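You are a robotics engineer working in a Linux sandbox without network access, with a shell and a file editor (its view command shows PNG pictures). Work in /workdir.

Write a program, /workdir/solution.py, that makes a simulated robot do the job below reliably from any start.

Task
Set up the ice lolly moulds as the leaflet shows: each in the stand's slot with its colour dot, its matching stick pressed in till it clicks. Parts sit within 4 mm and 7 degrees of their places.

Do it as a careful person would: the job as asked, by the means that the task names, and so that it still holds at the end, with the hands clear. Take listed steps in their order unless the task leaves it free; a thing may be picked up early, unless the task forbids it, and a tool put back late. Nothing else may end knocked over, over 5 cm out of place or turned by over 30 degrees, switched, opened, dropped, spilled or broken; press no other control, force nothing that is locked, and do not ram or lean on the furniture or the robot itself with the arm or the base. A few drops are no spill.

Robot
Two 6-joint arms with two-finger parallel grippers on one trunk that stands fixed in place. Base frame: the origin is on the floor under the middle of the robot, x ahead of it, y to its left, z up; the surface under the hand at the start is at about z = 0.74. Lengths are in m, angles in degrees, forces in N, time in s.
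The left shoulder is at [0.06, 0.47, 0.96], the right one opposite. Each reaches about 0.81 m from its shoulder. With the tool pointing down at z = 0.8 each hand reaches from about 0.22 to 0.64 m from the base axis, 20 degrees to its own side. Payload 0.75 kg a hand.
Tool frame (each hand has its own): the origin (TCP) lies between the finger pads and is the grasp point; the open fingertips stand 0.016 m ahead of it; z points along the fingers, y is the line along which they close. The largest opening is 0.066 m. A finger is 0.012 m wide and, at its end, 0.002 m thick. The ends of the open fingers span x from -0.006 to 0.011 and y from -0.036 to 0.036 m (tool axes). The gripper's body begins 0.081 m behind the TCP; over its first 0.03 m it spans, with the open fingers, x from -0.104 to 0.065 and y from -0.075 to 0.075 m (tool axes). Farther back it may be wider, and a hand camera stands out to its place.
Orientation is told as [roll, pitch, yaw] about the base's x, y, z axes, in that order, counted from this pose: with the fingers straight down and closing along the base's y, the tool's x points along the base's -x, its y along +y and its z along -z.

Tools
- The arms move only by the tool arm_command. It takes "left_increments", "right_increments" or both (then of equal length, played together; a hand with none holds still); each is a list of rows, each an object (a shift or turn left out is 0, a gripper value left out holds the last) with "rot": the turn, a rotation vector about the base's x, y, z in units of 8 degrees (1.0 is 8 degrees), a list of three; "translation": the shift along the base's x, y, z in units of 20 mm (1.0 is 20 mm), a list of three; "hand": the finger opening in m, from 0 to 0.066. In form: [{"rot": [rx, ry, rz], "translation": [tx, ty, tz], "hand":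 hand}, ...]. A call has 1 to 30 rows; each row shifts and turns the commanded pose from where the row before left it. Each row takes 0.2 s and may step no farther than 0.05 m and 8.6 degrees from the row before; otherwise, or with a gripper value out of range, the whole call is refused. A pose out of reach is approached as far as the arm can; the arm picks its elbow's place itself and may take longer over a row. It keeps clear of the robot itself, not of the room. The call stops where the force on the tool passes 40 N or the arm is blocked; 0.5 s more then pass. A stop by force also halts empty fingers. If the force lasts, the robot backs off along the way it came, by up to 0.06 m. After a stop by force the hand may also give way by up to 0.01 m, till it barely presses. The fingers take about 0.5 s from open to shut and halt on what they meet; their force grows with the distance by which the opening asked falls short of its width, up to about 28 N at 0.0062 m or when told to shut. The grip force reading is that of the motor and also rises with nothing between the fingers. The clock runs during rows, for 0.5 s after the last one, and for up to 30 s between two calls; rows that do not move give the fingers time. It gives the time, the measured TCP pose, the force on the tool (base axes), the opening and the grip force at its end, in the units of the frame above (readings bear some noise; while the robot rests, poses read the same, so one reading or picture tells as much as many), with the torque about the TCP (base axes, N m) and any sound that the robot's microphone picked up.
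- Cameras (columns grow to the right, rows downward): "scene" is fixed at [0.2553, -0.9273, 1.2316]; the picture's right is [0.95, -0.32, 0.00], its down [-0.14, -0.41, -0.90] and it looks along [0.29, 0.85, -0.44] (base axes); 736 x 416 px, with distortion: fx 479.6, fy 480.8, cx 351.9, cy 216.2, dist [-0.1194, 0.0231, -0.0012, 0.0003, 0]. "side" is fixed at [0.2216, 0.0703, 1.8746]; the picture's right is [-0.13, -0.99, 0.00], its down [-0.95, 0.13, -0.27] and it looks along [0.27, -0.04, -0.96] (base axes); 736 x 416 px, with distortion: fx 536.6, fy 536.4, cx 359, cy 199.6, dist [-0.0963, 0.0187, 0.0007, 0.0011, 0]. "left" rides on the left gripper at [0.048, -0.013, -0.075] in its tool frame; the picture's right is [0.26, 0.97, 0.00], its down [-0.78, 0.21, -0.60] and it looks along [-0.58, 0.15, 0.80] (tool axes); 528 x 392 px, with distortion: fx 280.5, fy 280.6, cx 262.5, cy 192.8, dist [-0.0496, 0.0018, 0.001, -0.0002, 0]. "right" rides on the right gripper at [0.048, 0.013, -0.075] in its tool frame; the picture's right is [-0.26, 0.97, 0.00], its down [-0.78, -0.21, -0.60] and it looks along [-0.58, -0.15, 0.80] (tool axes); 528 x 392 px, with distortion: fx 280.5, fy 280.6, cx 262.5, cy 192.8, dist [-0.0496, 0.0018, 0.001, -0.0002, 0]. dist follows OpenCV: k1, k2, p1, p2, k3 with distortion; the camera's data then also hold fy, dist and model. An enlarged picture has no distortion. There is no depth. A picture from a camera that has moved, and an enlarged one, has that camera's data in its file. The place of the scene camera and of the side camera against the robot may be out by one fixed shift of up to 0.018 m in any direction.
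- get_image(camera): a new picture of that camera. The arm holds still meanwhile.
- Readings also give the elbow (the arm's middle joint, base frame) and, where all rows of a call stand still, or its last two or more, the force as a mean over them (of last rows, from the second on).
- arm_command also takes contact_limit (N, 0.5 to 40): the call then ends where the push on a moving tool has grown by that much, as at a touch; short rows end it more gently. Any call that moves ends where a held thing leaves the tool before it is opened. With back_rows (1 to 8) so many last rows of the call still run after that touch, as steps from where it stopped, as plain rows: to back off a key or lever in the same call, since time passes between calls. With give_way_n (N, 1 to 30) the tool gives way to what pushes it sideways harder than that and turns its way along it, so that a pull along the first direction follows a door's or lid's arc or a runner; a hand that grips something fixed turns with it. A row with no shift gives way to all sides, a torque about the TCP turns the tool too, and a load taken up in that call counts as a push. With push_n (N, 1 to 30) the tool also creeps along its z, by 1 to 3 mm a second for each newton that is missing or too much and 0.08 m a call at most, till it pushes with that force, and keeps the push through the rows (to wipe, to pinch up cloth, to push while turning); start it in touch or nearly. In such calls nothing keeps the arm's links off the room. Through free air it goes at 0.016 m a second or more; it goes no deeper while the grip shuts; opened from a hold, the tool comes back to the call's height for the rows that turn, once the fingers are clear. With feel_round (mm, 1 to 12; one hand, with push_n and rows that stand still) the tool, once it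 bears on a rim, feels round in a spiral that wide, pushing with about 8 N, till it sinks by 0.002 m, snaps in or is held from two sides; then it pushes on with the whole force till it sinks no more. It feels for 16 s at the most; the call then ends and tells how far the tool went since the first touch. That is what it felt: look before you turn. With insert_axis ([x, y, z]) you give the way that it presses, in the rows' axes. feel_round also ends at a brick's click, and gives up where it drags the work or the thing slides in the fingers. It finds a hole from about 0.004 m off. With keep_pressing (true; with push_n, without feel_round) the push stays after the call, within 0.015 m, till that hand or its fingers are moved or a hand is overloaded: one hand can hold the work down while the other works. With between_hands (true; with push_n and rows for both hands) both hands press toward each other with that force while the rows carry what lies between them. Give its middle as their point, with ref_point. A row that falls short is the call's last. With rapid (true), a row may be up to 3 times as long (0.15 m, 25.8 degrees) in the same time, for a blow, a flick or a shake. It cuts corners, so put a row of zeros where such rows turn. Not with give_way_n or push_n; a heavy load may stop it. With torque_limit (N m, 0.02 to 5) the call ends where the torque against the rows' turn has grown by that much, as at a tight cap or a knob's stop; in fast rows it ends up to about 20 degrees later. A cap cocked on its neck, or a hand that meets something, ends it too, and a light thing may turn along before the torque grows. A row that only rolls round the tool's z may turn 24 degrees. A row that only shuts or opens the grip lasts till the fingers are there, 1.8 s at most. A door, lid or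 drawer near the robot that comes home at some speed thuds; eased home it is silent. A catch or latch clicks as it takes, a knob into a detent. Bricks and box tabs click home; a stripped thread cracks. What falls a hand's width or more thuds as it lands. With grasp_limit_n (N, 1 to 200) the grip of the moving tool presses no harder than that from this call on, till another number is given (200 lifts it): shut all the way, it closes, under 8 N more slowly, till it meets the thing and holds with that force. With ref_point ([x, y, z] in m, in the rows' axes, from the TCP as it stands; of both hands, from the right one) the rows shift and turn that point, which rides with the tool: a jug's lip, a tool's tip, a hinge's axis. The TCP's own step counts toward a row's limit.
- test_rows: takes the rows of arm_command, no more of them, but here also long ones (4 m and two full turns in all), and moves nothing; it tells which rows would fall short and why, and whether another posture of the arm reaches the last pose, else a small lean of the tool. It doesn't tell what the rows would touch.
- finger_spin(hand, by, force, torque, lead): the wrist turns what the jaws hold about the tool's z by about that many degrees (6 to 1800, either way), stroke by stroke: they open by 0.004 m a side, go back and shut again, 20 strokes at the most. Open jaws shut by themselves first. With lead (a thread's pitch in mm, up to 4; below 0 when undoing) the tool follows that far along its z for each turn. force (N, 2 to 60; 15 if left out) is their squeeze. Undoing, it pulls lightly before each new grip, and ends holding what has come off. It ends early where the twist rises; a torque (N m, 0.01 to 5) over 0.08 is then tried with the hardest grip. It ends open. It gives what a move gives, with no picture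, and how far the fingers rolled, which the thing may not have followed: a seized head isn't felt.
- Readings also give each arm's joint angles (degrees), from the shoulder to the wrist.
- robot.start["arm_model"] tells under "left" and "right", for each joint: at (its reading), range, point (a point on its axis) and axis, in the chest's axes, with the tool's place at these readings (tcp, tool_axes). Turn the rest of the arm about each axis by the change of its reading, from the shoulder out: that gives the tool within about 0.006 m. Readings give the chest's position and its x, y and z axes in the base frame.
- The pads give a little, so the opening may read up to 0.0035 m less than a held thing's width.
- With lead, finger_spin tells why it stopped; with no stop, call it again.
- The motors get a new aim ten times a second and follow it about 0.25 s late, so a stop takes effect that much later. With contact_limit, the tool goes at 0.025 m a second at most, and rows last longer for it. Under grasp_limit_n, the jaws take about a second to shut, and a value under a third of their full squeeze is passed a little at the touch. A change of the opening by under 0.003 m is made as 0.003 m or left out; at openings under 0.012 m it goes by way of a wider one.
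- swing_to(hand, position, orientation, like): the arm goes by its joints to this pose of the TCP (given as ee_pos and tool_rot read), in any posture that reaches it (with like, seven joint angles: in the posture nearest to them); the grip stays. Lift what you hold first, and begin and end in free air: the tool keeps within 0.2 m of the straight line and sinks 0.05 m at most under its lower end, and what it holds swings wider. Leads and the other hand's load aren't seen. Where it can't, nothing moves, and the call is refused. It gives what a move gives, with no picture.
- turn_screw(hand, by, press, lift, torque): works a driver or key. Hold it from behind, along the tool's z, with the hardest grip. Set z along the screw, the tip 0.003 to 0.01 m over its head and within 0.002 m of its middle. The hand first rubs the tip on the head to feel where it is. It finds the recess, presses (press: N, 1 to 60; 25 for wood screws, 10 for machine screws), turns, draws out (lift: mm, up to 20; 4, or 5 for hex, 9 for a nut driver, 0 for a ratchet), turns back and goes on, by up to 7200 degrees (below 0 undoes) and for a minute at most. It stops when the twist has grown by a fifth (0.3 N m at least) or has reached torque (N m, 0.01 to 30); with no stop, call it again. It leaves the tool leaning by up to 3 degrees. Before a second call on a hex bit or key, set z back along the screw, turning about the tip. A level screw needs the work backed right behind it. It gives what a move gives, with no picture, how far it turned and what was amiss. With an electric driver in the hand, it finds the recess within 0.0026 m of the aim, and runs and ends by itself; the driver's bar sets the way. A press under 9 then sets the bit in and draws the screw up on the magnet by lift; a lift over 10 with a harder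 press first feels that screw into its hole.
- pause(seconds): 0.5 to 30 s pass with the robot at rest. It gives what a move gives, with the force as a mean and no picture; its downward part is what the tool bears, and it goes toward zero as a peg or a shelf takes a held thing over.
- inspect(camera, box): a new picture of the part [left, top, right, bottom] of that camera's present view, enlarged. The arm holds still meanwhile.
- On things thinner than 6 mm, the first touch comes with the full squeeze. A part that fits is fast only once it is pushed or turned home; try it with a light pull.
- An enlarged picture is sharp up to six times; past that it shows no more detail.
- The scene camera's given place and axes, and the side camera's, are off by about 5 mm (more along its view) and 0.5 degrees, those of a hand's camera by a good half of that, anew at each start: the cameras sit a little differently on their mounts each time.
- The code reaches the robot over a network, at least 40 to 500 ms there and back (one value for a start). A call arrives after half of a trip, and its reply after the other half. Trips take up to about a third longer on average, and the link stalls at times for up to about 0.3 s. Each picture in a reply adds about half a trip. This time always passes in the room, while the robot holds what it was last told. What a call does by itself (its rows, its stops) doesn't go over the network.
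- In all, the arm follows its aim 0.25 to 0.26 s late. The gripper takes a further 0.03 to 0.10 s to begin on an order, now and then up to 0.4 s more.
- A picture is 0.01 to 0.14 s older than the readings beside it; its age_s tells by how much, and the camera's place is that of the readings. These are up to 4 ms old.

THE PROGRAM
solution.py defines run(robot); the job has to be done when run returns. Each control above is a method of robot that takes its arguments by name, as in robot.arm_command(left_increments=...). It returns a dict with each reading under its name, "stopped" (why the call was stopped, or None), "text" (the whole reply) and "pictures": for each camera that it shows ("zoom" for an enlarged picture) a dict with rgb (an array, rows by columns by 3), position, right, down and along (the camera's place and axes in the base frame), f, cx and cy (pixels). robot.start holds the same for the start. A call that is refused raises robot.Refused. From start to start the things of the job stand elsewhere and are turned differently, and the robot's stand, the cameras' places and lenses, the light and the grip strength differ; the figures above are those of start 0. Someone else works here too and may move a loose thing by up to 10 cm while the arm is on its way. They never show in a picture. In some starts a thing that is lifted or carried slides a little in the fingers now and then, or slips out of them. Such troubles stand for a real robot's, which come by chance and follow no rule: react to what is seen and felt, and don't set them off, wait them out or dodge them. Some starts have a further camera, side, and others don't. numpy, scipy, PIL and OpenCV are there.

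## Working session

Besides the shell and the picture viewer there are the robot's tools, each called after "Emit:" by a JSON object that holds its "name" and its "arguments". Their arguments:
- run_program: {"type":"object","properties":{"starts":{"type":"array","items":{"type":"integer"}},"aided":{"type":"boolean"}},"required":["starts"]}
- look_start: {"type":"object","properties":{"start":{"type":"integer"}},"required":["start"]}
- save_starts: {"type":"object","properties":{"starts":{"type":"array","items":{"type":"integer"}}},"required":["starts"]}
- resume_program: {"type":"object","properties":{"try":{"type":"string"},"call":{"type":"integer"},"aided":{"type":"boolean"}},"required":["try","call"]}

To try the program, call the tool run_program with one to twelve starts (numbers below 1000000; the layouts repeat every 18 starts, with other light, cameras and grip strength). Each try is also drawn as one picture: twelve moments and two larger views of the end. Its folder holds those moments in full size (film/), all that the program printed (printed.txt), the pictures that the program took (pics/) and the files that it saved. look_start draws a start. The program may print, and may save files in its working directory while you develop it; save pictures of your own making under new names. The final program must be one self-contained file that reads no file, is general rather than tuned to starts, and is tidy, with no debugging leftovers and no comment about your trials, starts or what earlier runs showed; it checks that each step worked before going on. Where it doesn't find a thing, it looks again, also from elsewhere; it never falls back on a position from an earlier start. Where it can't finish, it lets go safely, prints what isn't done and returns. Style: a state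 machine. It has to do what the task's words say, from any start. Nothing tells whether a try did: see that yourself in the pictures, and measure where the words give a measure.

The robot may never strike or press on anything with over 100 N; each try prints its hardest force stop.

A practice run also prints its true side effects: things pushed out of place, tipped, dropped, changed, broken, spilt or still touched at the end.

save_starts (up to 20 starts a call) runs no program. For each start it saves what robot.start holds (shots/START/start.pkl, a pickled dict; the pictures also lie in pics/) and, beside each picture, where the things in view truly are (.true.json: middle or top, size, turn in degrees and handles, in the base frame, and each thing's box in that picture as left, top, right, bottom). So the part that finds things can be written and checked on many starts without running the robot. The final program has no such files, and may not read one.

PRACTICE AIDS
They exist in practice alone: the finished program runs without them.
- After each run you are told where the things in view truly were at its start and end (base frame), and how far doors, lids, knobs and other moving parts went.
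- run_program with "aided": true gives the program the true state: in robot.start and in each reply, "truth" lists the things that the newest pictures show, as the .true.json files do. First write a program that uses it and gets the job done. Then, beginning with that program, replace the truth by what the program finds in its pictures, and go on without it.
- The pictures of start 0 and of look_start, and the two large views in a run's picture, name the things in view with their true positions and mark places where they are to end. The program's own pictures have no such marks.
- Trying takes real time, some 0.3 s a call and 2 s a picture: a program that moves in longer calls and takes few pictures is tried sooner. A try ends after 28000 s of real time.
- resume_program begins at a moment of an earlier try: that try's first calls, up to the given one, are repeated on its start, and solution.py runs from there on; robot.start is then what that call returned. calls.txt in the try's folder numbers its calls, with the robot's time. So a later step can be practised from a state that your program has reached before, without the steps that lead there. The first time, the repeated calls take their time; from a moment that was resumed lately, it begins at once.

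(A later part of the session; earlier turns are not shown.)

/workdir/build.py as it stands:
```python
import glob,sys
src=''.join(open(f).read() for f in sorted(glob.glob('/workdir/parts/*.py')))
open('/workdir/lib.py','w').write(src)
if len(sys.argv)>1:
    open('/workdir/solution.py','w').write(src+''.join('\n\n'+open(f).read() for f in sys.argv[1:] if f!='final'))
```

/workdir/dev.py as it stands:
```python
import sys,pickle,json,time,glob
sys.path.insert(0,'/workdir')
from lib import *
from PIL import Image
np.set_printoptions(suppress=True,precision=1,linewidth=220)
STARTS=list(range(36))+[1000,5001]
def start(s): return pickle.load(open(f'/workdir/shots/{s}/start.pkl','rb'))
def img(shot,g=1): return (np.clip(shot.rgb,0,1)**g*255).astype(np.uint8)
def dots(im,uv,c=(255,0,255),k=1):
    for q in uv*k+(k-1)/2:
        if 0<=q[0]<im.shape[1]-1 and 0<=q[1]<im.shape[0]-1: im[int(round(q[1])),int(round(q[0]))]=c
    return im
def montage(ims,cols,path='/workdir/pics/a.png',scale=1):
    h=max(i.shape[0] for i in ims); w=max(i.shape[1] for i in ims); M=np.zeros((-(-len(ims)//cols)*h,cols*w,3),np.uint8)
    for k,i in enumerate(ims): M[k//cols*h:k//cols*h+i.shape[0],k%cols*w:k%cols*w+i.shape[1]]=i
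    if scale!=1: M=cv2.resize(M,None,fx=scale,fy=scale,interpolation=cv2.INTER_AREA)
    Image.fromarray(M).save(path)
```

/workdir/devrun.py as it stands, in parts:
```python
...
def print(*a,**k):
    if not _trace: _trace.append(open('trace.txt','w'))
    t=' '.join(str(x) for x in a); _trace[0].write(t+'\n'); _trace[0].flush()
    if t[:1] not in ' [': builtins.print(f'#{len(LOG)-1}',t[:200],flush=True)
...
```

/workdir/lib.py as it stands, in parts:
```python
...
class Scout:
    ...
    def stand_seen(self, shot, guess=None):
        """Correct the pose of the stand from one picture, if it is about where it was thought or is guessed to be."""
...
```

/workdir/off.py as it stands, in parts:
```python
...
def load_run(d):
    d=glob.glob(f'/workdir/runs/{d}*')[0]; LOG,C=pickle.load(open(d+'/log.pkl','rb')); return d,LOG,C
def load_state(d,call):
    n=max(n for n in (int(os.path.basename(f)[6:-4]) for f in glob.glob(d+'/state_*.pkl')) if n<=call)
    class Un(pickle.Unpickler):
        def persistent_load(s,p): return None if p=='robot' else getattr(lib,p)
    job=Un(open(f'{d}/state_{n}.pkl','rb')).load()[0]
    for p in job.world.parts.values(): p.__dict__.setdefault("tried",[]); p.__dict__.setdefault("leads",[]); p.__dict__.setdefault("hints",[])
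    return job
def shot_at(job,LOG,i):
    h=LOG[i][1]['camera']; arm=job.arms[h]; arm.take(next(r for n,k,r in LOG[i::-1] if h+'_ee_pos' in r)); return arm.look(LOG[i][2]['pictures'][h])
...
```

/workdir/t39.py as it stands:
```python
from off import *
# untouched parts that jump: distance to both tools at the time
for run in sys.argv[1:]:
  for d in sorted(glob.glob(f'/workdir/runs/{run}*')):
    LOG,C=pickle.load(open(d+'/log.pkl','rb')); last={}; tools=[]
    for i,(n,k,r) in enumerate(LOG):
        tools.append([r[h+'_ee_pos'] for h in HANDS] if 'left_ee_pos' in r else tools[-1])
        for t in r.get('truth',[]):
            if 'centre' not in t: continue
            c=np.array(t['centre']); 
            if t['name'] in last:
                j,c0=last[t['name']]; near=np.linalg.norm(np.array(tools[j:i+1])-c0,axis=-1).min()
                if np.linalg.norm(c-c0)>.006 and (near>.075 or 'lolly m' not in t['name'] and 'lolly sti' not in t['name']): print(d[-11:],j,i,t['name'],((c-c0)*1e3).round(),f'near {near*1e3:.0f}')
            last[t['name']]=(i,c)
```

Emit:
{"name": "run_program", "arguments": {"starts": [123448,220,228,345679,456792,567902], "aided": true}}

```text
start 123448: the program ran to its end; ended at 1261 s after 715 calls; force stops 0; side effects: none; picture: runs/044_start123448/film.png
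truly, at the start (base frame, m): lolly stand middle [0.495, -0.05, 0.762], turned -90.0 degrees; red lolly mould middle [0.689, 0.254, 0.754], turned -27.0 degrees; orange lolly mould middle [0.593, 0.41, 0.777], turned 156.0 degrees; yellow lolly mould middle [0.555, 0.176, 0.785], turned -144.0 degrees; green lolly mould middle [0.545, 0.416, 0.762], turned -20.0 degrees; blue lolly mould middle [0.368, 0.158, 0.754], turned -159.0 degrees; purple lolly mould middle [0.372, 0.327, 0.754], turned -39.0 degrees; red lolly stick middle [0.399, -0.175, 0.76], turned -61.0 degrees; orange lolly stick middle [0.614, -0.128, 0.76], turned -9.0 degrees; yellow lolly stick middle [0.402, -0.273, 0.76], turned 127.0 degrees; green lolly stick middle [0.465, -0.503, 0.76], turned 155.0 degrees; blue lolly stick middle [0.618, -0.395, 0.768], turned -165.0 degrees; purple lolly stick middle [0.674, -0.339, 0.759], turned -165.0 degrees; grey drainer middle [0.545, -0.35, 0.771], turned -90.0 degrees; square white board middle [0.529, 0.247, 0.744], turned -91.0 degrees; lolly leaflet middle [0.784, -0.031, 0.873], turned -86.0 degrees
truly, at the end (base frame, m): lolly stand middle [0.494, -0.05, 0.762], turned -90.0 degrees; red lolly mould middle [0.495, 0.029, 0.784], turned 90.0 degrees; orange lolly mould middle [0.494, -0.179, 0.784], turned 90.0 degrees; yellow lolly mould middle [0.495, -0.076, 0.784], turned -89.0 degrees; green lolly mould middle [0.495, 0.079, 0.784], turned -89.0 degrees; blue lolly mould middle [0.494, -0.024, 0.784], turned 90.0 degrees; purple lolly mould middle [0.494, -0.127, 0.784], turned 90.0 degrees; red lolly stick middle [0.495, 0.029, 0.817], turned -90.0 degrees; orange lolly stick middle [0.494, -0.179, 0.817], turned -90.0 degrees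; yellow lolly stick middle [0.495, -0.076, 0.817], turned -89.0 degrees; green lolly stick middle [0.495, 0.079, 0.817], turned -89.0 degrees; blue lolly stick middle [0.494, -0.024, 0.817], turned -90.0 degrees; purple lolly stick middle [0.494, -0.127, 0.817], turned -90.0 degrees; grey drainer middle [0.545, -0.35, 0.771], turned -90.0 degrees; white cake box right side middle [0.368, 0.599, 0.741], turned to -0.0 degrees (shut 90.0, open 0.0); white cake box right front ear middle [0.261, 0.599, 0.741], turned to -0.0 degrees (shut 90.0, open 0.0)
truly, parts that move: white cake box right lid wing turns from 90 (shut) to 0 (open) degrees: 0 at the start, 0 to 0 on the way, 0 at the end; white cake box right back ear turns from 90 (shut) to 0 (open) degrees: 0 at the start, 0 to 0 on the way, 0 at the end; white cake box right side turns from 90 (shut) to 0 (open) degrees: -0 at the start, -0 to -0 on the way, -0 at the end; white cake box right front ear turns from 90 (shut) to 0 (open) degrees: -0 at the start, -0 to -0 on the way, -0 at the end; white cake box lid turns from 90 (shut) to 0 (open) degrees: 0 at the start, 0 to 0 on the way, 0 at the end
#715 All six moulds and sticks are in place.
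#715 END 1642s gm 1/0 rm 1/0 bm 0/0 ym 1/0 pm 1/0 om 1/0 gs 1/0 rs 1/0 bs 0/0 ys 1/0 ps 1/0 os 1/0

start 220: the program ran to its end; ended at 1355 s after 696 calls; force stops 0; side effects: none; picture: runs/044_start220/film.png
truly, at the start (base frame, m): lolly stand middle [0.495, -0.05, 0.762], turned -90.0 degrees; red lolly mould middle [0.689, 0.254, 0.754], turned -27.0 degrees; orange lolly mould middle [0.593, 0.41, 0.777], turned 156.0 degrees; yellow lolly mould middle [0.555, 0.176, 0.785], turned -144.0 degrees; green lolly mould middle [0.545, 0.416, 0.762], turned -20.0 degrees; blue lolly mould middle [0.368, 0.158, 0.754], turned -159.0 degrees; purple lolly mould middle [0.372, 0.327, 0.754], turned -39.0 degrees; red lolly stick middle [0.399, -0.175, 0.76], turned -61.0 degrees; orange lolly stick middle [0.614, -0.128, 0.76], turned -9.0 degrees; yellow lolly stick middle [0.402, -0.273, 0.76], turned 127.0 degrees; green lolly stick middle [0.465, -0.503, 0.76], turned 155.0 degrees; blue lolly stick middle [0.618, -0.395, 0.768], turned -165.0 degrees; purple lolly stick middle [0.674, -0.339, 0.759], turned -165.0 degrees; square white board middle [0.529, 0.247, 0.744], turned -91.0 degrees; grey drainer middle [0.545, -0.35, 0.771], turned -90.0 degrees
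truly, at the end (base frame, m): lolly stand middle [0.495, -0.05, 0.762], turned -90.0 degrees; red lolly mould middle [0.496, 0.028, 0.784], turned 90.0 degrees; orange lolly mould middle [0.495, -0.181, 0.784], turned 90.0 degrees; yellow lolly mould middle [0.494, -0.076, 0.784], turned -90.0 degrees; green lolly mould middle [0.495, 0.081, 0.784], turned -90.0 degrees; blue lolly mould middle [0.495, -0.024, 0.784], turned 90.0 degrees; purple lolly mould middle [0.495, -0.128, 0.784], turned -90.0 degrees; red lolly stick middle [0.496, 0.028, 0.817], turned -92.0 degrees; orange lolly stick middle [0.495, -0.181, 0.817], turned -91.0 degrees; yellow lolly stick middle [0.494, -0.076, 0.817], turned -90.0 degrees; green lolly stick middle [0.495, 0.081, 0.817], turned -89.0 degrees; blue lolly stick middle [0.495, -0.024, 0.817], turned -91.0 degrees; purple lolly stick middle [0.495, -0.128, 0.817], turned -91.0 degrees; grey drainer middle [0.545, -0.35, 0.771], turned -90.0 degrees; white cake box right side middle [0.368, 0.599, 0.741], turned to -0.0 degrees (shut 90.0, open 0.0); white cake box right back ear middle [0.474, 0.6, 0.741], turned to 0.0 degrees (shut 90.0, open 0.0)
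truly, parts that move: white cake box right lid wing turns from 90 (shut) to 0 (open) degrees: 0 at the start, 0 to 0 on the way, 0 at the end; white cake box right side turns from 90 (shut) to 0 (open) degrees: -0 at the start, -0 to -0 on the way, -0 at the end; white cake box right back ear turns from 90 (shut) to 0 (open) degrees: 0 at the start, 0 to 0 on the way, 0 at the end; white cake box lid turns from 90 (shut) to 0 (open) degrees: 0 at the start, 0 to 0 on the way, 0 at the end; white cake box right front ear turns from 90 (shut) to 0 (open) degrees: -0 at the start, -0 to -0 on the way, -0 at the end
#696 All six moulds and sticks are in place.
#696 END 1688s gm 1/0 rm 1/0 bm 0/0 ym 1/0 pm 0/0 om 1/0 gs 1/0 rs 1/0 bs 0/0 ys 1/0 ps 0/0 os 1/0

start 228: the program ran to its end; ended at 1174 s after 662 calls; force stops 0; side effects: none; picture: runs/044_start228/film.png
truly, at the start (base frame, m): lolly stand middle [0.551, 0.01, 0.762], turned -90.0 degrees; red lolly mould middle [0.626, 0.394, 0.785], turned 108.0 degrees; orange lolly mould middle [0.429, 0.328, 0.754], turned -6.0 degrees; yellow lolly mould middle [0.533, 0.335, 0.785], turned -87.0 degrees; green lolly mould middle [0.524, 0.273, 0.785], turned -24.0 degrees; blue lolly mould middle [0.751, 0.326, 0.754], turned 170.0 degrees; purple lolly mould middle [0.593, 0.217, 0.785], turned -7.0 degrees; red lolly stick middle [0.457, -0.384, 0.76], turned -175.0 degrees; orange lolly stick middle [0.453, -0.071, 0.76], turned -34.0 degrees; yellow lolly stick middle [0.447, -0.195, 0.76], turned 50.0 degrees; green lolly stick middle [0.704, -0.128, 0.76], turned -170.0 degrees; blue lolly stick middle [0.692, -0.345, 0.768], turned -159.0 degrees; purple lolly stick middle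 [0.454, -0.285, 0.76], turned 137.0 degrees; white cake box front wall middle [0.313, 0.76, 0.741], turned to -0.0 degrees (shut 90.0, open 0.0); white cake box wall top middle [0.285, 0.76, 0.741], turned to -0.0 degrees (shut 90.0, open 0.0); white cake box inner wall middle [0.258, 0.76, 0.741], turned to -0.0 degrees (shut 90.0, open 0.0)
truly, at the end (base frame, m): lolly stand middle [0.55, 0.01, 0.762], turned -91.0 degrees; red lolly mould middle [0.551, 0.087, 0.784], turned 89.0 degrees; orange lolly mould middle [0.547, -0.121, 0.784], turned -91.0 degrees; yellow lolly mould middle [0.55, -0.017, 0.784], turned -91.0 degrees; green lolly mould middle [0.551, 0.14, 0.784], turned -91.0 degrees; blue lolly mould middle [0.55, 0.036, 0.784], turned 89.0 degrees; purple lolly mould middle [0.549, -0.068, 0.784], turned -91.0 degrees; red lolly stick middle [0.551, 0.087, 0.817], turned 90.0 degrees; orange lolly stick middle [0.547, -0.121, 0.817], turned 89.0 degrees; yellow lolly stick middle [0.55, -0.017, 0.817], turned 89.0 degrees; green lolly stick middle [0.551, 0.14, 0.817], turned 90.0 degrees; blue lolly stick middle [0.55, 0.036, 0.817], turned 89.0 degrees; purple lolly stick middle [0.549, -0.068, 0.817], turned -90.0 degrees; white cake box right front ear middle [0.311, 0.649, 0.741], turned to -0.0 degrees (shut 90.0, open 0.0); square white board middle [0.576, 0.32, 0.744], turned -96.0 degrees; folded orange t-shirt middle [0.555, -0.575, 0.771], turned -89.0 degrees
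truly, parts that move: white cake box front wall turns from 90 (shut) to 0 (open) degrees: -0 at the start, -0 to -0 on the way, -0 at the end; white cake box wall top turns from 90 (shut) to 0 (open) degrees: -0 at the start, -0 to -0 on the way, -0 at the end; white cake box inner wall turns from 90 (shut) to 0 (open) degrees: -0 at the start, -0 to -0 on the way, -0 at the end; white cake box right front ear turns from 90 (shut) to 0 (open) degrees: -0 at the start, -0 to -0 on the way, -0 at the end; white cake box right side turns from 90 (shut) to 0 (open) degrees: -0 at the start, -0 to -0 on the way, -0 at the end; white cake box right back ear turns from 90 (shut) to 0 (open) degrees: 0 at the start, 0 to 0 on the way, 0 at the end; white cake box right lid wing turns from 90 (shut) to 0 (open) degrees: 0 at the start, 0 to 0 on the way, 0 at the end
#662 All six moulds and sticks are in place.
#662 END 1504s gm 1/0 rm 1/0 bm 0/0 ym 1/0 pm 0/0 om 1/0 gs 1/0 rs 1/0 bs 1/0 ys 1/0 ps 1/0 os 1/0

start 345679: the program ran to its end; ended at 1100 s after 642 calls; force stops 0; side effects: none; picture: runs/044_start345679/film.png
truly, at the start (base frame, m): lolly stand middle [0.494, 0.046, 0.762], turned -88.0 degrees; red lolly mould middle [0.615, 0.584, 0.777], turned -120.0 degrees; orange lolly mould middle [0.606, 0.342, 0.785], turned -124.0 degrees; yellow lolly mould middle [0.38, 0.459, 0.777], turned -48.0 degrees; green lolly mould middle [0.646, 0.511, 0.754], turned 83.0 degrees; blue lolly mould middle [0.55, 0.254, 0.785], turned 96.0 degrees; purple lolly mould middle [0.386, 0.28, 0.754], turned 0.0 degrees; red lolly stick middle [0.638, -0.294, 0.768], turned -121.0 degrees; orange lolly stick middle [0.421, -0.19, 0.76],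 turned 174.0 degrees; yellow lolly stick middle [0.421, -0.303, 0.76], turned 163.0 degrees; green lolly stick middle [0.595, -0.097, 0.759], turned -80.0 degrees; blue lolly stick middle [0.558, -0.383, 0.764], turned -158.0 degrees; purple lolly stick middle [0.578, 0.032, 0.76], turned 151.0 degrees; folded orange t-shirt middle [0.505, -0.525, 0.771], turned -89.0 degrees; folded grey t-shirt middle [0.515, -0.521, 0.75], turned -91.0 degrees; square white board middle [0.545, 0.35, 0.744], turned -90.0 degrees
truly, at the end (base frame, m): lolly stand middle [0.492, 0.046, 0.762], turned -87.0 degrees; red lolly mould middle [0.489, 0.124, 0.784], turned 92.0 degrees; orange lolly mould middle [0.498, -0.084, 0.784], turned -86.0 degrees; yellow lolly mould middle [0.493, 0.02, 0.784], turned 92.0 degrees; green lolly mould middle [0.487, 0.176, 0.784], turned -88.0 degrees; blue lolly mould middle [0.492, 0.071, 0.784], turned 92.0 degrees; purple lolly mould middle [0.495, -0.032, 0.784], turned 93.0 degrees; red lolly stick middle [0.489, 0.124, 0.817], turned 93.0 degrees; orange lolly stick middle [0.498, -0.084, 0.817], turned 92.0 degrees; yellow lolly stick middle [0.493, 0.02, 0.817], turned -87.0 degrees; green lolly stick middle [0.487, 0.176, 0.817], turned -88.0 degrees; blue lolly stick middle [0.492, 0.071, 0.817], turned 92.0 degrees; purple lolly stick middle [0.495, -0.032, 0.817], turned -88.0 degrees; folded orange t-shirt middle [0.505, -0.525, 0.771], turned -89.0 degrees; folded grey t-shirt middle [0.515, -0.521, 0.75], turned -91.0 degrees; square white board middle [0.545, 0.35, 0.744], turned -90.0 degrees
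truly, parts that move: white cake box right side turns from 90 (shut) to 0 (open) degrees: -0 at the start, -0 to -0 on the way, -0 at the end; white cake box right front ear turns from 90 (shut) to 0 (open) degrees: -0 at the start, -0 to -0 on the way, -0 at the end; white cake box right lid wing turns from 90 (shut) to 0 (open) degrees: 0 at the start, 0 to 0 on the way, 0 at the end; white cake box right back ear turns from 90 (shut) to 0 (open) degrees: 0 at the start, 0 to 0 on the way, 0 at the end; white cake box lid turns from 90 (shut) to 0 (open) degrees: 0 at the start, 0 to 0 on the way, 0 at the end
#642 All six moulds and sticks are in place.
#642 END 1418s gm 2/0 rm 1/0 bm 2/0 ym 0/0 pm 1/0 om 1/0 gs 2/0 rs 1/0 bs 2/0 ys 1/0 ps 1/0 os 1/0

start 456792: the program ran to its end; ended at 1179 s after 635 calls; force stops 0; side effects: none; picture: runs/044_start456792/film.png
truly, at the start (base frame, m): lolly stand middle [0.486, 0.054, 0.762], turned -90.0 degrees; red lolly mould middle [0.477, 0.371, 0.785], turned -45.0 degrees; orange lolly mould middle [0.419, 0.51, 0.777], turned 112.0 degrees; yellow lolly mould middle [0.457, 0.296, 0.785], turned 115.0 degrees; green lolly mould middle [0.689, 0.483, 0.754], turned 53.0 degrees; blue lolly mould middle [0.748, 0.407, 0.777], turned -39.0 degrees; purple lolly mould middle [0.534, 0.264, 0.785], turned -122.0 degrees; red lolly stick middle [0.577, -0.039, 0.76], turned 158.0 degrees; orange lolly stick middle [0.402, -0.303, 0.76], turned -135.0 degrees; yellow lolly stick middle [0.559, -0.399, 0.76], turned -25.0 degrees; green lolly stick middle [0.383, -0.112, 0.76], turned 157.0 degrees; blue lolly stick middle [0.441, -0.195, 0.768], turned 4.0 degrees; purple lolly stick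 middle [0.638, -0.335, 0.768], turned -124.0 degrees; grey drainer middle [0.535, -0.246, 0.771], turned -90.0 degrees
truly, at the end (base frame, m): lolly stand middle [0.487, 0.054, 0.762], turned -90.0 degrees; red lolly mould middle [0.488, 0.132, 0.784], turned -90.0 degrees; orange lolly mould middle [0.488, -0.076, 0.784], turned 90.0 degrees; yellow lolly mould middle [0.487, 0.027, 0.784], turned 90.0 degrees; green lolly mould middle [0.488, 0.184, 0.784], turned 89.0 degrees; blue lolly mould middle [0.488, 0.079, 0.784], turned -90.0 degrees; purple lolly mould middle [0.488, -0.025, 0.784], turned -90.0 degrees; red lolly stick middle [0.488, 0.132, 0.817], turned -90.0 degrees; orange lolly stick middle [0.488, -0.076, 0.817], turned 90.0 degrees; yellow lolly stick middle [0.487, 0.027, 0.817], turned -90.0 degrees; green lolly stick middle [0.488, 0.184, 0.817], turned -91.0 degrees; blue lolly stick middle [0.488, 0.079, 0.817], turned -90.0 degrees; purple lolly stick middle [0.488, -0.025, 0.817], turned 90.0 degrees; folded orange t-shirt middle [0.505, -0.525, 0.771], turned -89.0 degrees; folded grey t-shirt middle [0.515, -0.521, 0.75], turned -91.0 degrees; square white board middle [0.545, 0.35, 0.744], turned -90.0 degrees
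truly, parts that move: white cake box right side turns from 90 (shut) to 0 (open) degrees: -0 at the start, -0 to -0 on the way, -0 at the end; white cake box right front ear turns from 90 (shut) to 0 (open) degrees: -0 at the start, -0 to -0 on the way, -0 at the end; white cake box right lid wing turns from 90 (shut) to 0 (open) degrees: 0 at the start, 0 to 0 on the way, 0 at the end; white cake box right back ear turns from 90 (shut) to 0 (open) degrees: 0 at the start, 0 to 0 on the way, 0 at the end
#425 yellow stick, press: it does not click
#519 orange stick, grasp: stopped in row 8 (right hand): the held thing left the tool; the commanded pose is now the measured one
#635 All six moulds and sticks are in place.
#635 END 1498s gm 1/0 rm 1/0 bm 1/0 ym 1/0 pm 1/0 om 1/0 gs 1/0 rs 1/0 bs 1/0 ys 1/0 ps 1/0 os 1/0

start 567902: the program ran to its end; ended at 902 s after 541 calls; force stops 0; side effects: none; picture: runs/044_start567902/film.png
truly, at the start (base frame, m): lolly stand middle [0.495, 0.05, 0.762], turned -90.0 degrees; red lolly mould middle [0.514, 0.304, 0.785], turned 66.0 degrees; orange lolly mould middle [0.307, 0.369, 0.777], turned -68.0 degrees; yellow lolly mould middle [0.596, 0.325, 0.785], turned 51.0 degrees; green lolly mould middle [0.635, 0.406, 0.785], turned 151.0 degrees; blue lolly mould middle [0.567, 0.546, 0.777], turned 99.0 degrees; purple lolly mould middle [0.568, 0.203, 0.777], turned -4.0 degrees; red lolly stick middle [0.688, -0.285, 0.76], turned -75.0 degrees; orange lolly stick middle [0.407, -0.284, 0.76], turned 139.0 degrees; yellow lolly stick middle [0.663, -0.383, 0.759], turned 168.0 degrees; green lolly stick middle [0.414, -0.196, 0.759], turned 0.0 degrees; blue lolly stick middle [0.628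, -0.111, 0.759], turned -49.0 degrees; purple lolly stick middle [0.537, -0.389, 0.76], turned 171.0 degrees; grey drainer middle [0.542, -0.252, 0.771], turned -94.0 degrees; square white board middle [0.545, 0.35, 0.744], turned -90.0 degrees; folded orange t-shirt middle [0.484, -0.523, 0.771], turned -92.0 degrees
truly, at the end (base frame, m): lolly stand middle [0.495, 0.05, 0.762], turned -90.0 degrees; red lolly mould middle [0.495, 0.128, 0.784], turned -89.0 degrees; orange lolly mould middle [0.495, -0.081, 0.784], turned -90.0 degrees; yellow lolly mould middle [0.495, 0.024, 0.784], turned -90.0 degrees; green lolly mould middle [0.496, 0.18, 0.784], turned 90.0 degrees; blue lolly mould middle [0.495, 0.077, 0.784], turned -90.0 degrees; purple lolly mould middle [0.496, -0.028, 0.784], turned -90.0 degrees; red lolly stick middle [0.495, 0.128, 0.817], turned 91.0 degrees; orange lolly stick middle [0.495, -0.081, 0.817], turned -90.0 degrees; yellow lolly stick middle [0.495, 0.024, 0.817], turned -90.0 degrees; green lolly stick middle [0.496, 0.18, 0.817], turned -90.0 degrees; blue lolly stick middle [0.495, 0.077, 0.817], turned -89.0 degrees; purple lolly stick middle [0.496, -0.028, 0.817], turned 91.0 degrees; folded orange t-shirt middle [0.484, -0.523, 0.771], turned -92.0 degrees; folded grey t-shirt middle [0.494, -0.523, 0.75], turned -95.0 degrees; square white board middle [0.545, 0.35, 0.744], turned -90.0 degrees
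truly, parts that move: white cake box right side turns from 90 (shut) to 0 (open) degrees: -0 at the start, -0 to -0 on the way, -0 at the end; white cake box right front ear turns from 90 (shut) to 0 (open) degrees: -0 at the start, -0 to -0 on the way, -0 at the end; white cake box right lid wing turns from 90 (shut) to 0 (open) degrees: 0 at the start, 0 to 0 on the way, 0 at the end; white cake box right back ear turns from 90 (shut) to 0 (open) degrees: 0 at the start, 0 to 0 on the way, 0 at the end
#541 All six moulds and sticks are in place.
#541 END 1191s gm 1/0 rm 0/0 bm 1/0 ym 0/0 pm 1/0 om 1/0 gs 1/0 rs 0/0 bs 1/0 ys 0/0 ps 1/0 os 1/0
```

```bash
cd /workdir; python t39.py 044; for r in runs/044*; do echo $r $(grep -c " NO " $r/trace.txt) $(grep -h -E " NO " $r/trace.txt | awk '{print $1}' | sort | uniq -c | tr -s ' \n' ' ') lowest: $(grep -E "(recognised|still_there|seen_in_slot) .* ok" $r/trace.txt | awk '{print $4}' | sort | head -4 | tr '\n' ' '); done; cat > g8.py <<'EOF'
# the tracking checks on brighter and darker copies of the logged pictures
from off import *
import collections
for run in sys.argv[1:]:
  d,LOG,C=load_run(run)
  for gain,veil in ((1.3,0.04),(0.55,0)):
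    tally=collections.Counter(); bad=[]
    for case in C:
        if case['name'] not in ('recognised','still_there','seen_in_slot','stand_seen') or not case['ok'] or LOG[case['call']][0]!='get_image' or LOG[case['call']][1]['camera']!=case['hand']: continue
        c=case['call']; job=load_state(d,c); pic=LOG[c][2]['pictures'][case['hand']]; keep=pic['rgb']
        if case['held']: continue
        pic['rgb']=np.clip(keep*gain+veil*255,0,255).astype(np.uint8); sh=shot_at(job,LOG,c); pic['rgb']=keep; job.world.stand=case['stand']
        if np.abs(sh.T-case['cam']).max()>.002: continue
        if case['name']=='stand_seen': ok=job.scout.stand_seen(sh)
        else:
            part=job.world.parts[case['kind'],case['colour']]; part.T=case['T']; part.seated=case['name']=='seen_in_slot'; ok=getattr(job.scout,case['name'])(sh,part)
        tally[case['name'],bool(ok)]+=1
        if not ok: bad.append(f"{c}{case['name'][:4]}:{case.get('colour','')}{case.get('kind',' ')[0]}")
    print(run,gain,sum(v for k,v in tally.items() if k[1]),'of',sum(tally.values()),bad,flush=True)
EOF
(python g8.py 044_start123448 044_start228 > g8a.txt 2>&1 & python g8.py 044_start220 044_start456792 > g8b.txt 2>&1; wait); cat g8a.txt g8b.txt
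```

```text
runs/044_start123448 4 4 stand_seen lowest: s0.74 s0.79 s0.82 s0.82
runs/044_start220 5 5 stand_seen lowest: s0.80 s0.85 s0.85 s0.85
runs/044_start228 6 6 stand_seen lowest: s0.77 s0.81 s0.83 s0.84
runs/044_start345679 3 3 stand_seen lowest: s0.81 s0.86 s0.88 s0.89
runs/044_start456792 0 lowest: s0.88 s0.89 s0.89 s0.89
runs/044_start567902 2 2 stand_seen lowest: s0.85 s0.88 s0.88 s0.88
044_start123448 1.3 73 of 75 ['163stan: ', '633stan: ']
044_start123448 0.55 72 of 75 ['540reco:yellows', '655reco:oranges', '657stil:oranges']
044_start228 1.3 71 of 71 []
044_start228 0.55 69 of 71 ['281reco:orangem', '514reco:yellows']
044_start220 1.3 72 of 73 ['289stan: ']
044_start220 0.55 72 of 73 ['633reco:oranges']
044_start456792 1.3 68 of 68 []
044_start456792 0.55 65 of 68 ['634stan: ', '634stan: ', '634stan: ']
```

```bash
cd /workdir && python build.py final && python lint.py; wc solution.py; head -50 solution.py; grep -n "truth\|open(\|pickle\|imwrite" solution.py | head
```

```text
dups []
no docstring: ['__init__', '__init__', '__init__']
  2490  15217 125583 solution.py
"""Set up the ice lolly moulds: every mould into the slot with its dot, then every stick pressed home.

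The hands' cameras look over the table, and the arms are calibrated on the stand. Each part is then found by fitting
its shape to the pictures, picked up, regrasped on the table or from hand to hand where need be, and put in its place.
Job, at the end of this file, is the state machine that runs these steps and checks each of them.

Lengths are in m unless mm is stated, angles in degrees. Poses are 4 x 4 matrices in the base frame; most functions
also take stacks of them.
"""
import contextlib
import copy
import itertools
from dataclasses import dataclass, field

import cv2
import numpy as np
from scipy.optimize import least_squares
from scipy.spatial import ConvexHull
from scipy.spatial.transform import Rotation

MM = 1e-3
DEG = np.pi / 180
TABLE = 0.74
HANDS = ("left", "right")
OTHER = {"left": "right", "right": "left"}
SIDE = {"left": 1, "right": -1}
UP = np.array([0.0, 0.0, 1.0])


# ---------------------------------------------------------------- geometry

def about(axis, degrees):
    """Rotation (or a stack of them) about the base axis 0, 1 or 2."""
    angle = np.asarray(degrees, float) * DEG
    R = np.zeros(angle.shape + (3, 3))
    i, j = (axis + 1) % 3, (axis + 2) % 3
    R[..., axis, axis] = 1
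    R[..., i, i] = R[..., j, j] = np.cos(angle)
    R[..., j, i] = np.sin(angle)
    R[..., i, j] = -np.sin(angle)
    return R


def pose(R=np.eye(3), p=(0, 0, 0)):
    R, p = np.asarray(R, float), np.asarray(p, float)
    T = np.zeros(np.broadcast_shapes(R.shape[:-2], p.shape[:-1]) + (4, 4))
    T[..., :3, :3], T[..., :3, 3], T[..., 3, 3] = R, p, 1
    return T
```

Emit:
{"name": "run_program", "arguments": {"starts": [600012,600013,600014,600015,600016,600017]}}

```text
start 600012: the program ran to its end; ended at 1180 s after 701 calls; force stops 0; side effects: none; picture: runs/045_start600012/film.png
truly, at the start (base frame, m): lolly stand middle [0.493, -0.052, 0.762], turned -91.0 degrees; red lolly mould middle [0.463, 0.357, 0.785], turned -90.0 degrees; orange lolly mould middle [0.474, 0.241, 0.785], turned -135.0 degrees; yellow lolly mould middle [0.549, 0.421, 0.777], turned -172.0 degrees; green lolly mould middle [0.701, 0.262, 0.754], turned 180.0 degrees; blue lolly mould middle [0.29, 0.108, 0.777], turned 174.0 degrees; purple lolly mould middle [0.565, 0.305, 0.785], turned 1.0 degrees; red lolly stick middle [0.398, -0.21, 0.76], turned -54.0 degrees; orange lolly stick middle [0.679, -0.333, 0.759], turned 162.0 degrees; yellow lolly stick middle [0.44, -0.354, 0.768], turned 1.0 degrees; green lolly stick middle [0.681, -0.425, 0.759], turned -148.0 degrees; blue lolly stick middle [0.398, -0.445, 0.759], turned 22.0 degrees; purple lolly stick middle [0.58, -0.202, 0.76], turned 37.0 degrees; square white board middle [0.545, 0.25, 0.744], turned -90.0 degrees
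truly, at the end (base frame, m): lolly stand middle [0.494, -0.052, 0.762], turned -91.0 degrees; red lolly mould middle [0.496, 0.026, 0.784], turned -91.0 degrees; orange lolly mould middle [0.492, -0.182, 0.784], turned -91.0 degrees; yellow lolly mould middle [0.493, -0.077, 0.784], turned 89.0 degrees; green lolly mould middle [0.496, 0.078, 0.784], turned 89.0 degrees; blue lolly mould middle [0.494, -0.026, 0.784], turned -91.0 degrees; purple lolly mould middle [0.493, -0.129, 0.784], turned -91.0 degrees; red lolly stick middle [0.496, 0.026, 0.817], turned -91.0 degrees; orange lolly stick middle [0.492, -0.182, 0.817], turned 89.0 degrees; yellow lolly stick middle [0.493, -0.077, 0.817], turned -92.0 degrees; green lolly stick middle [0.496, 0.078, 0.817], turned -91.0 degrees; blue lolly stick middle [0.494, -0.026, 0.817], turned -91.0 degrees; purple lolly stick middle [0.493, -0.129, 0.817], turned -91.0 degrees; grey drainer middle [0.539, -0.353, 0.771], turned -91.0 degrees; white cake box right side middle [0.368, 0.599, 0.741], turned to -0.0 degrees (shut 90.0, open 0.0); white cake box right front ear middle [0.261, 0.599, 0.741], turned to -0.0 degrees (shut 90.0, open 0.0)
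truly, parts that move: white cake box right lid wing turns from 90 (shut) to 0 (open) degrees: 0 at the start, 0 to 0 on the way, 0 at the end; white cake box right back ear turns from 90 (shut) to 0 (open) degrees: 0 at the start, 0 to 0 on the way, 0 at the end; white cake box right side turns from 90 (shut) to 0 (open) degrees: -0 at the start, -0 to -0 on the way, -0 at the end; white cake box right front ear turns from 90 (shut) to 0 (open) degrees: -0 at the start, -0 to -0 on the way, -0 at the end
green stick, grasp: stopped in row 6 (right hand): the held thing left the tool; the commanded pose is now the measured one
All six moulds and sticks are in place.

start 600013: the program ran to its end; ended at 1237 s after 572 calls; force stops 0; side effects: none; picture: runs/045_start600013/film.png
truly, at the start (base frame, m): lolly stand middle [0.482, 0.05, 0.762], turned -92.0 degrees; red lolly mould middle [0.579, 0.437, 0.785], turned -39.0 degrees; orange lolly mould middle [0.447, 0.343, 0.785], turned 60.0 degrees; yellow lolly mould middle [0.596, 0.264, 0.785], turned -24.0 degrees; green lolly mould middle [0.628, 0.544, 0.777], turned -109.0 degrees; blue lolly mould middle [0.373, 0.202, 0.777], turned -138.0 degrees; purple lolly mould middle [0.744, 0.35, 0.777], turned 133.0 degrees; red lolly stick middle [0.422, -0.175, 0.768], turned 83.0 degrees; orange lolly stick middle [0.386, -0.267, 0.759], turned 14.0 degrees; yellow lolly stick middle [0.668, -0.257, 0.759], turned 149.0 degrees; green lolly stick middle [0.628, -0.377, 0.76], turned -97.0 degrees; blue lolly stick middle [0.499, -0.396, 0.768], turned -86.0 degrees; purple lolly stick middle [0.604, -0.117, 0.764], turned 34.0 degrees; grey drainer middle [0.526, -0.251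, 0.771], turned -88.0 degrees; square white board middle [0.533, 0.352, 0.744], turned -87.0 degrees
truly, at the end (base frame, m): lolly stand middle [0.483, 0.05, 0.762], turned -92.0 degrees; red lolly mould middle [0.485, 0.128, 0.784], turned -93.0 degrees; orange lolly mould middle [0.479, -0.08, 0.784], turned 89.0 degrees; yellow lolly mould middle [0.482, 0.024, 0.784], turned -92.0 degrees; green lolly mould middle [0.486, 0.18, 0.784], turned -92.0 degrees; blue lolly mould middle [0.484, 0.076, 0.784], turned 87.0 degrees; purple lolly mould middle [0.48, -0.028, 0.784], turned 88.0 degrees; red lolly stick middle [0.485, 0.128, 0.817], turned -93.0 degrees; orange lolly stick middle [0.479, -0.08, 0.817], turned -91.0 degrees; yellow lolly stick middle [0.482, 0.024, 0.817], turned 89.0 degrees; green lolly stick middle [0.486, 0.18, 0.817], turned -91.0 degrees; blue lolly stick middle [0.484, 0.076, 0.817], turned 88.0 degrees; purple lolly stick middle [0.48, -0.028, 0.817], turned -92.0 degrees; folded orange t-shirt middle [0.505, -0.525, 0.771], turned -89.0 degrees; folded grey t-shirt middle [0.515, -0.521, 0.75], turned -91.0 degrees; square white board middle [0.533, 0.352, 0.744], turned -87.0 degrees
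truly, parts that move: white cake box right side turns from 90 (shut) to 0 (open) degrees: -0 at the start, -0 to -0 on the way, -0 at the end; white cake box right front ear turns from 90 (shut) to 0 (open) degrees: -0 at the start, -0 to -0 on the way, -0 at the end; white cake box right lid wing turns from 90 (shut) to 0 (open) degrees: 0 at the start, 0 to 0 on the way, 0 at the end; white cake box right back ear turns from 90 (shut) to 0 (open) degrees: 0 at the start, 0 to 0 on the way, 0 at the end
All six moulds and sticks are in place.

start 600014: the program ran to its end; ended at 1077 s after 636 calls; force stops 0; side effects: none; picture: runs/045_start600014/film.png
truly, at the start (base frame, m): lolly stand middle [0.495, 0.05, 0.762], turned -90.0 degrees; red lolly mould middle [0.514, 0.304, 0.785], turned 66.0 degrees; orange lolly mould middle [0.307, 0.369, 0.777], turned -68.0 degrees; yellow lolly mould middle [0.596, 0.325, 0.785], turned 51.0 degrees; green lolly mould middle [0.635, 0.406, 0.785], turned 151.0 degrees; blue lolly mould middle [0.567, 0.546, 0.777], turned 99.0 degrees; purple lolly mould middle [0.568, 0.203, 0.777], turned -4.0 degrees; red lolly stick middle [0.688, -0.285, 0.76], turned -75.0 degrees; orange lolly stick middle [0.407, -0.284, 0.76], turned 139.0 degrees; yellow lolly stick middle [0.663, -0.383, 0.759], turned 168.0 degrees; green lolly stick middle [0.414, -0.196, 0.759], turned 0.0 degrees; blue lolly stick middle [0.628, -0.111, 0.759], turned -49.0 degrees; purple lolly stick middle [0.537, -0.389, 0.76], turned 171.0 degrees; square white board middle [0.545, 0.35, 0.744], turned -90.0 degrees; grey drainer middle [0.542, -0.252, 0.771], turned -94.0 degrees
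truly, at the end (base frame, m): lolly stand middle [0.495, 0.05, 0.762], turned -90.0 degrees; red lolly mould middle [0.496, 0.127, 0.784], turned -90.0 degrees; orange lolly mould middle [0.494, -0.081, 0.784], turned -90.0 degrees; yellow lolly mould middle [0.494, 0.024, 0.784], turned -90.0 degrees; green lolly mould middle [0.495, 0.179, 0.784], turned 90.0 degrees; blue lolly mould middle [0.495, 0.076, 0.784], turned -89.0 degrees; purple lolly mould middle [0.495, -0.028, 0.784], turned -90.0 degrees; red lolly stick middle [0.496, 0.127, 0.817], turned 90.0 degrees; orange lolly stick middle [0.494, -0.081, 0.817], turned 89.0 degrees; yellow lolly stick middle [0.494, 0.024, 0.817], turned -90.0 degrees; green lolly stick middle [0.495, 0.179, 0.817], turned -90.0 degrees; blue lolly stick middle [0.495, 0.076, 0.817], turned -88.0 degrees; purple lolly stick middle [0.495, -0.028, 0.817], turned 90.0 degrees; folded orange t-shirt middle [0.484, -0.523, 0.771], turned -92.0 degrees; folded grey t-shirt middle [0.494, -0.523, 0.75], turned -95.0 degrees; square white board middle [0.545, 0.35, 0.744], turned -90.0 degrees
truly, parts that move: white cake box right side turns from 90 (shut) to 0 (open) degrees: -0 at the start, -0 to -0 on the way, -0 at the end; white cake box right front ear turns from 90 (shut) to 0 (open) degrees: -0 at the start, -0 to -0 on the way, -0 at the end; white cake box right lid wing turns from 90 (shut) to 0 (open) degrees: 0 at the start, 0 to 0 on the way, 0 at the end; white cake box right back ear turns from 90 (shut) to 0 (open) degrees: 0 at the start, 0 to 0 on the way, 0 at the end
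orange stick, grasp: stopped in row 7 (right hand): the held thing left the tool; the commanded pose is now the measured one
All six moulds and sticks are in place.

start 600015: the program ran to its end; ended at 1005 s after 587 calls; force stops 0; side effects: none; picture: runs/045_start600015/film.png
truly, at the start (base frame, m): lolly stand middle [0.495, 0.05, 0.762], turned -90.0 degrees; red lolly mould middle [0.438, 0.535, 0.777], turned 100.0 degrees; orange lolly mould middle [0.371, 0.342, 0.754], turned -162.0 degrees; yellow lolly mould middle [0.623, 0.359, 0.785], turned 107.0 degrees; green lolly mould middle [0.576, 0.211, 0.777], turned 105.0 degrees; blue lolly mould middle [0.688, 0.5, 0.777], turned -170.0 degrees; purple lolly mould middle [0.382, 0.259, 0.754], turned 172.0 degrees; red lolly stick middle [0.439, -0.188, 0.768], turned -110.0 degrees; orange lolly stick middle [0.438, -0.389, 0.758], turned 91.0 degrees; yellow lolly stick middle [0.578, -0.048, 0.767], turned -3.0 degrees; green lolly stick middle [0.652, -0.276, 0.768], turned -149.0 degrees; blue lolly stick middle [0.459, -0.258, 0.768], turned 31.0 degrees; purple lolly stick middle [0.521, -0.358, 0.803], turned -29.0 degrees; grey drainer middle [0.545, -0.25, 0.771], turned -90.0 degrees
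truly, at the end (base frame, m): lolly stand middle [0.495, 0.051, 0.762], turned -90.0 degrees; red lolly mould middle [0.494, 0.128, 0.784], turned 90.0 degrees; orange lolly mould middle [0.497, -0.078, 0.784], turned 90.0 degrees; yellow lolly mould middle [0.495, 0.026, 0.784], turned 90.0 degrees; green lolly mould middle [0.494, 0.181, 0.784], turned 91.0 degrees; blue lolly mould middle [0.495, 0.077, 0.784], turned 90.0 degrees; purple lolly mould middle [0.496, -0.027, 0.784], turned 90.0 degrees; red lolly stick middle [0.494, 0.128, 0.817], turned 90.0 degrees; orange lolly stick middle [0.497, -0.078, 0.817], turned 91.0 degrees; yellow lolly stick middle [0.495, 0.026, 0.817], turned -90.0 degrees; green lolly stick middle [0.494, 0.181, 0.817], turned 90.0 degrees; blue lolly stick middle [0.495, 0.077, 0.817], turned -89.0 degrees; purple lolly stick middle [0.496, -0.027, 0.817], turned 89.0 degrees; folded orange t-shirt middle [0.505, -0.524, 0.771], turned -89.0 degrees; folded grey t-shirt middle [0.515, -0.52, 0.75], turned -91.0 degrees; square white board middle [0.545, 0.35, 0.744], turned -90.0 degrees
truly, parts that move: white cake box right side turns from 90 (shut) to 0 (open) degrees: -0 at the start, -0 to -0 on the way, -0 at the end; white cake box right front ear turns from 90 (shut) to 0 (open) degrees: -0 at the start, -0 to -0 on the way, -0 at the end; white cake box right back ear turns from 90 (shut) to 0 (open) degrees: 0 at the start, 0 to 0 on the way, 0 at the end; white cake box right lid wing turns from 90 (shut) to 0 (open) degrees: 0 at the start, 0 to 0 on the way, 0 at the end
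All six moulds and sticks are in place.

start 600016: the program ran to its end; ended at 1180 s after 643 calls; force stops 0; side effects: none; picture: runs/045_start600016/film.png
truly, at the start (base frame, m): lolly stand middle [0.495, -0.05, 0.762], turned -90.0 degrees; red lolly mould middle [0.689, 0.254, 0.754], turned -27.0 degrees; orange lolly mould middle [0.593, 0.41, 0.777], turned 156.0 degrees; yellow lolly mould middle [0.555, 0.176, 0.785], turned -144.0 degrees; green lolly mould middle [0.545, 0.416, 0.762], turned -20.0 degrees; blue lolly mould middle [0.368, 0.158, 0.754], turned -159.0 degrees; purple lolly mould middle [0.372, 0.327, 0.754], turned -39.0 degrees; red lolly stick middle [0.399, -0.175, 0.76], turned -61.0 degrees; orange lolly stick middle [0.614, -0.128, 0.76], turned -9.0 degrees; yellow lolly stick middle [0.402, -0.273, 0.76], turned 127.0 degrees; green lolly stick middle [0.465, -0.503, 0.76], turned 155.0 degrees; blue lolly stick middle [0.618, -0.395, 0.768], turned -165.0 degrees; purple lolly stick middle [0.674, -0.339, 0.759], turned -165.0 degrees; grey drainer middle [0.545, -0.35, 0.771], turned -90.0 degrees; square white board middle [0.529, 0.247, 0.744], turned -91.0 degrees; lolly leaflet middle [0.784, -0.031, 0.873], turned -86.0 degrees
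truly, at the end (base frame, m): lolly stand middle [0.494, -0.05, 0.762], turned -90.0 degrees; red lolly mould middle [0.495, 0.027, 0.784], turned 90.0 degrees; orange lolly mould middle [0.493, -0.18, 0.784], turned 90.0 degrees; yellow lolly mould middle [0.493, -0.076, 0.784], turned -90.0 degrees; green lolly mould middle [0.494, 0.08, 0.784], turned -90.0 degrees; blue lolly mould middle [0.494, -0.025, 0.784], turned 90.0 degrees; purple lolly mould middle [0.493, -0.128, 0.784], turned -91.0 degrees; red lolly stick middle [0.495, 0.027, 0.817], turned -90.0 degrees; orange lolly stick middle [0.493, -0.18, 0.817], turned -89.0 degrees; yellow lolly stick middle [0.493, -0.076, 0.817], turned -91.0 degrees; green lolly stick middle [0.494, 0.08, 0.817], turned -90.0 degrees; blue lolly stick middle [0.494, -0.025, 0.817], turned -91.0 degrees; purple lolly stick middle [0.493, -0.128, 0.817], turned 90.0 degrees; grey drainer middle [0.545, -0.35, 0.771], turned -90.0 degrees; white cake box right side middle [0.368, 0.599, 0.741], turned to -0.0 degrees (shut 90.0, open 0.0); white cake box right front ear middle [0.261, 0.599, 0.741], turned to -0.0 degrees (shut 90.0, open 0.0)
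truly, parts that move: white cake box right lid wing turns from 90 (shut) to 0 (open) degrees: 0 at the start, 0 to 0 on the way, 0 at the end; white cake box right back ear turns from 90 (shut) to 0 (open) degrees: 0 at the start, 0 to 0 on the way, 0 at the end; white cake box right side turns from 90 (shut) to 0 (open) degrees: -0 at the start, -0 to -0 on the way, -0 at the end; white cake box right front ear turns from 90 (shut) to 0 (open) degrees: -0 at the start, -0 to -0 on the way, -0 at the end; white cake box lid turns from 90 (shut) to 0 (open) degrees: 0 at the start, 0 to 0 on the way, 0 at the end
All six moulds and sticks are in place.

start 600017: the program ran to its end; ended at 1268 s after 683 calls; force stops 0; side effects: none; picture: runs/045_start600017/film.png
truly, at the start (base frame, m): lolly stand middle [0.456, -0.053, 0.762], turned -82.0 degrees; red lolly mould middle [0.58, 0.189, 0.785], turned 26.0 degrees; orange lolly mould middle [0.618, 0.103, 0.777], turned -73.0 degrees; yellow lolly mould middle [0.452, 0.173, 0.785], turned 93.0 degrees; green lolly mould middle [0.33, 0.158, 0.777], turned -126.0 degrees; blue lolly mould middle [0.312, 0.304, 0.777], turned -148.0 degrees; purple lolly mould middle [0.446, 0.446, 0.777], turned 73.0 degrees; red lolly stick middle [0.687, -0.334, 0.76], turned -70.0 degrees; orange lolly stick middle [0.555, -0.027, 0.76], turned 37.0 degrees; yellow lolly stick middle [0.441, -0.496, 0.76], turned 140.0 degrees; green lolly stick middle [0.403, -0.355, 0.76], turned -158.0 degrees; blue lolly stick middle [0.498, -0.362, 0.804], turned -91.0 degrees; purple lolly stick middle [0.677, -0.466, 0.76], turned 19.0 degrees; square white board middle [0.545, 0.25, 0.744], turned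 -90.0 degrees; grey drainer middle [0.546, -0.363, 0.771], turned -91.0 degrees; lolly leaflet middle [0.773, -0.069, 0.873], turned -91.0 degrees
truly, at the end (base frame, m): lolly stand middle [0.456, -0.053, 0.762], turned -82.0 degrees; red lolly mould middle [0.445, 0.023, 0.784], turned -82.0 degrees; orange lolly mould middle [0.473, -0.181, 0.784], turned -82.0 degrees; yellow lolly mould middle [0.459, -0.079, 0.784], turned 99.0 degrees; green lolly mould middle [0.439, 0.075, 0.784], turned -82.0 degrees; blue lolly mould middle [0.452, -0.028, 0.784], turned -82.0 degrees; purple lolly mould middle [0.467, -0.13, 0.784], turned 98.0 degrees; red lolly stick middle [0.445, 0.023, 0.817], turned -83.0 degrees; orange lolly stick middle [0.473, -0.181, 0.817], turned 98.0 degrees; yellow lolly stick middle [0.459, -0.079, 0.817], turned -80.0 degrees; green lolly stick middle [0.439, 0.075, 0.817], turned -83.0 degrees; blue lolly stick middle [0.452, -0.028, 0.817], turned -82.0 degrees; purple lolly stick middle [0.467, -0.13, 0.817], turned 98.0 degrees; grey drainer middle [0.546, -0.361, 0.771], turned -91.0 degrees; white cake box right side middle [0.368, 0.599, 0.741], turned to -0.0 degrees (shut 90.0, open 0.0); white cake box right front ear middle [0.261, 0.6, 0.741], turned to -0.0 degrees (shut 90.0, open 0.0)
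truly, parts that move: white cake box right lid wing turns from 90 (shut) to 0 (open) degrees: 0 at the start, 0 to 0 on the way, 0 at the end; white cake box right back ear turns from 90 (shut) to 0 (open) degrees: 0 at the start, 0 to 0 on the way, 0 at the end; white cake box right side turns from 90 (shut) to 0 (open) degrees: -0 at the start, -0 to -0 on the way, -0 at the end; white cake box right front ear turns from 90 (shut) to 0 (open) degrees: -0 at the start, -0 to -0 on the way, -0 at the end
red stick, grasp: stopped in row 5 (right hand): the held thing left the tool; the commanded pose is now the measured one
All six moulds and sticks are in place.
```

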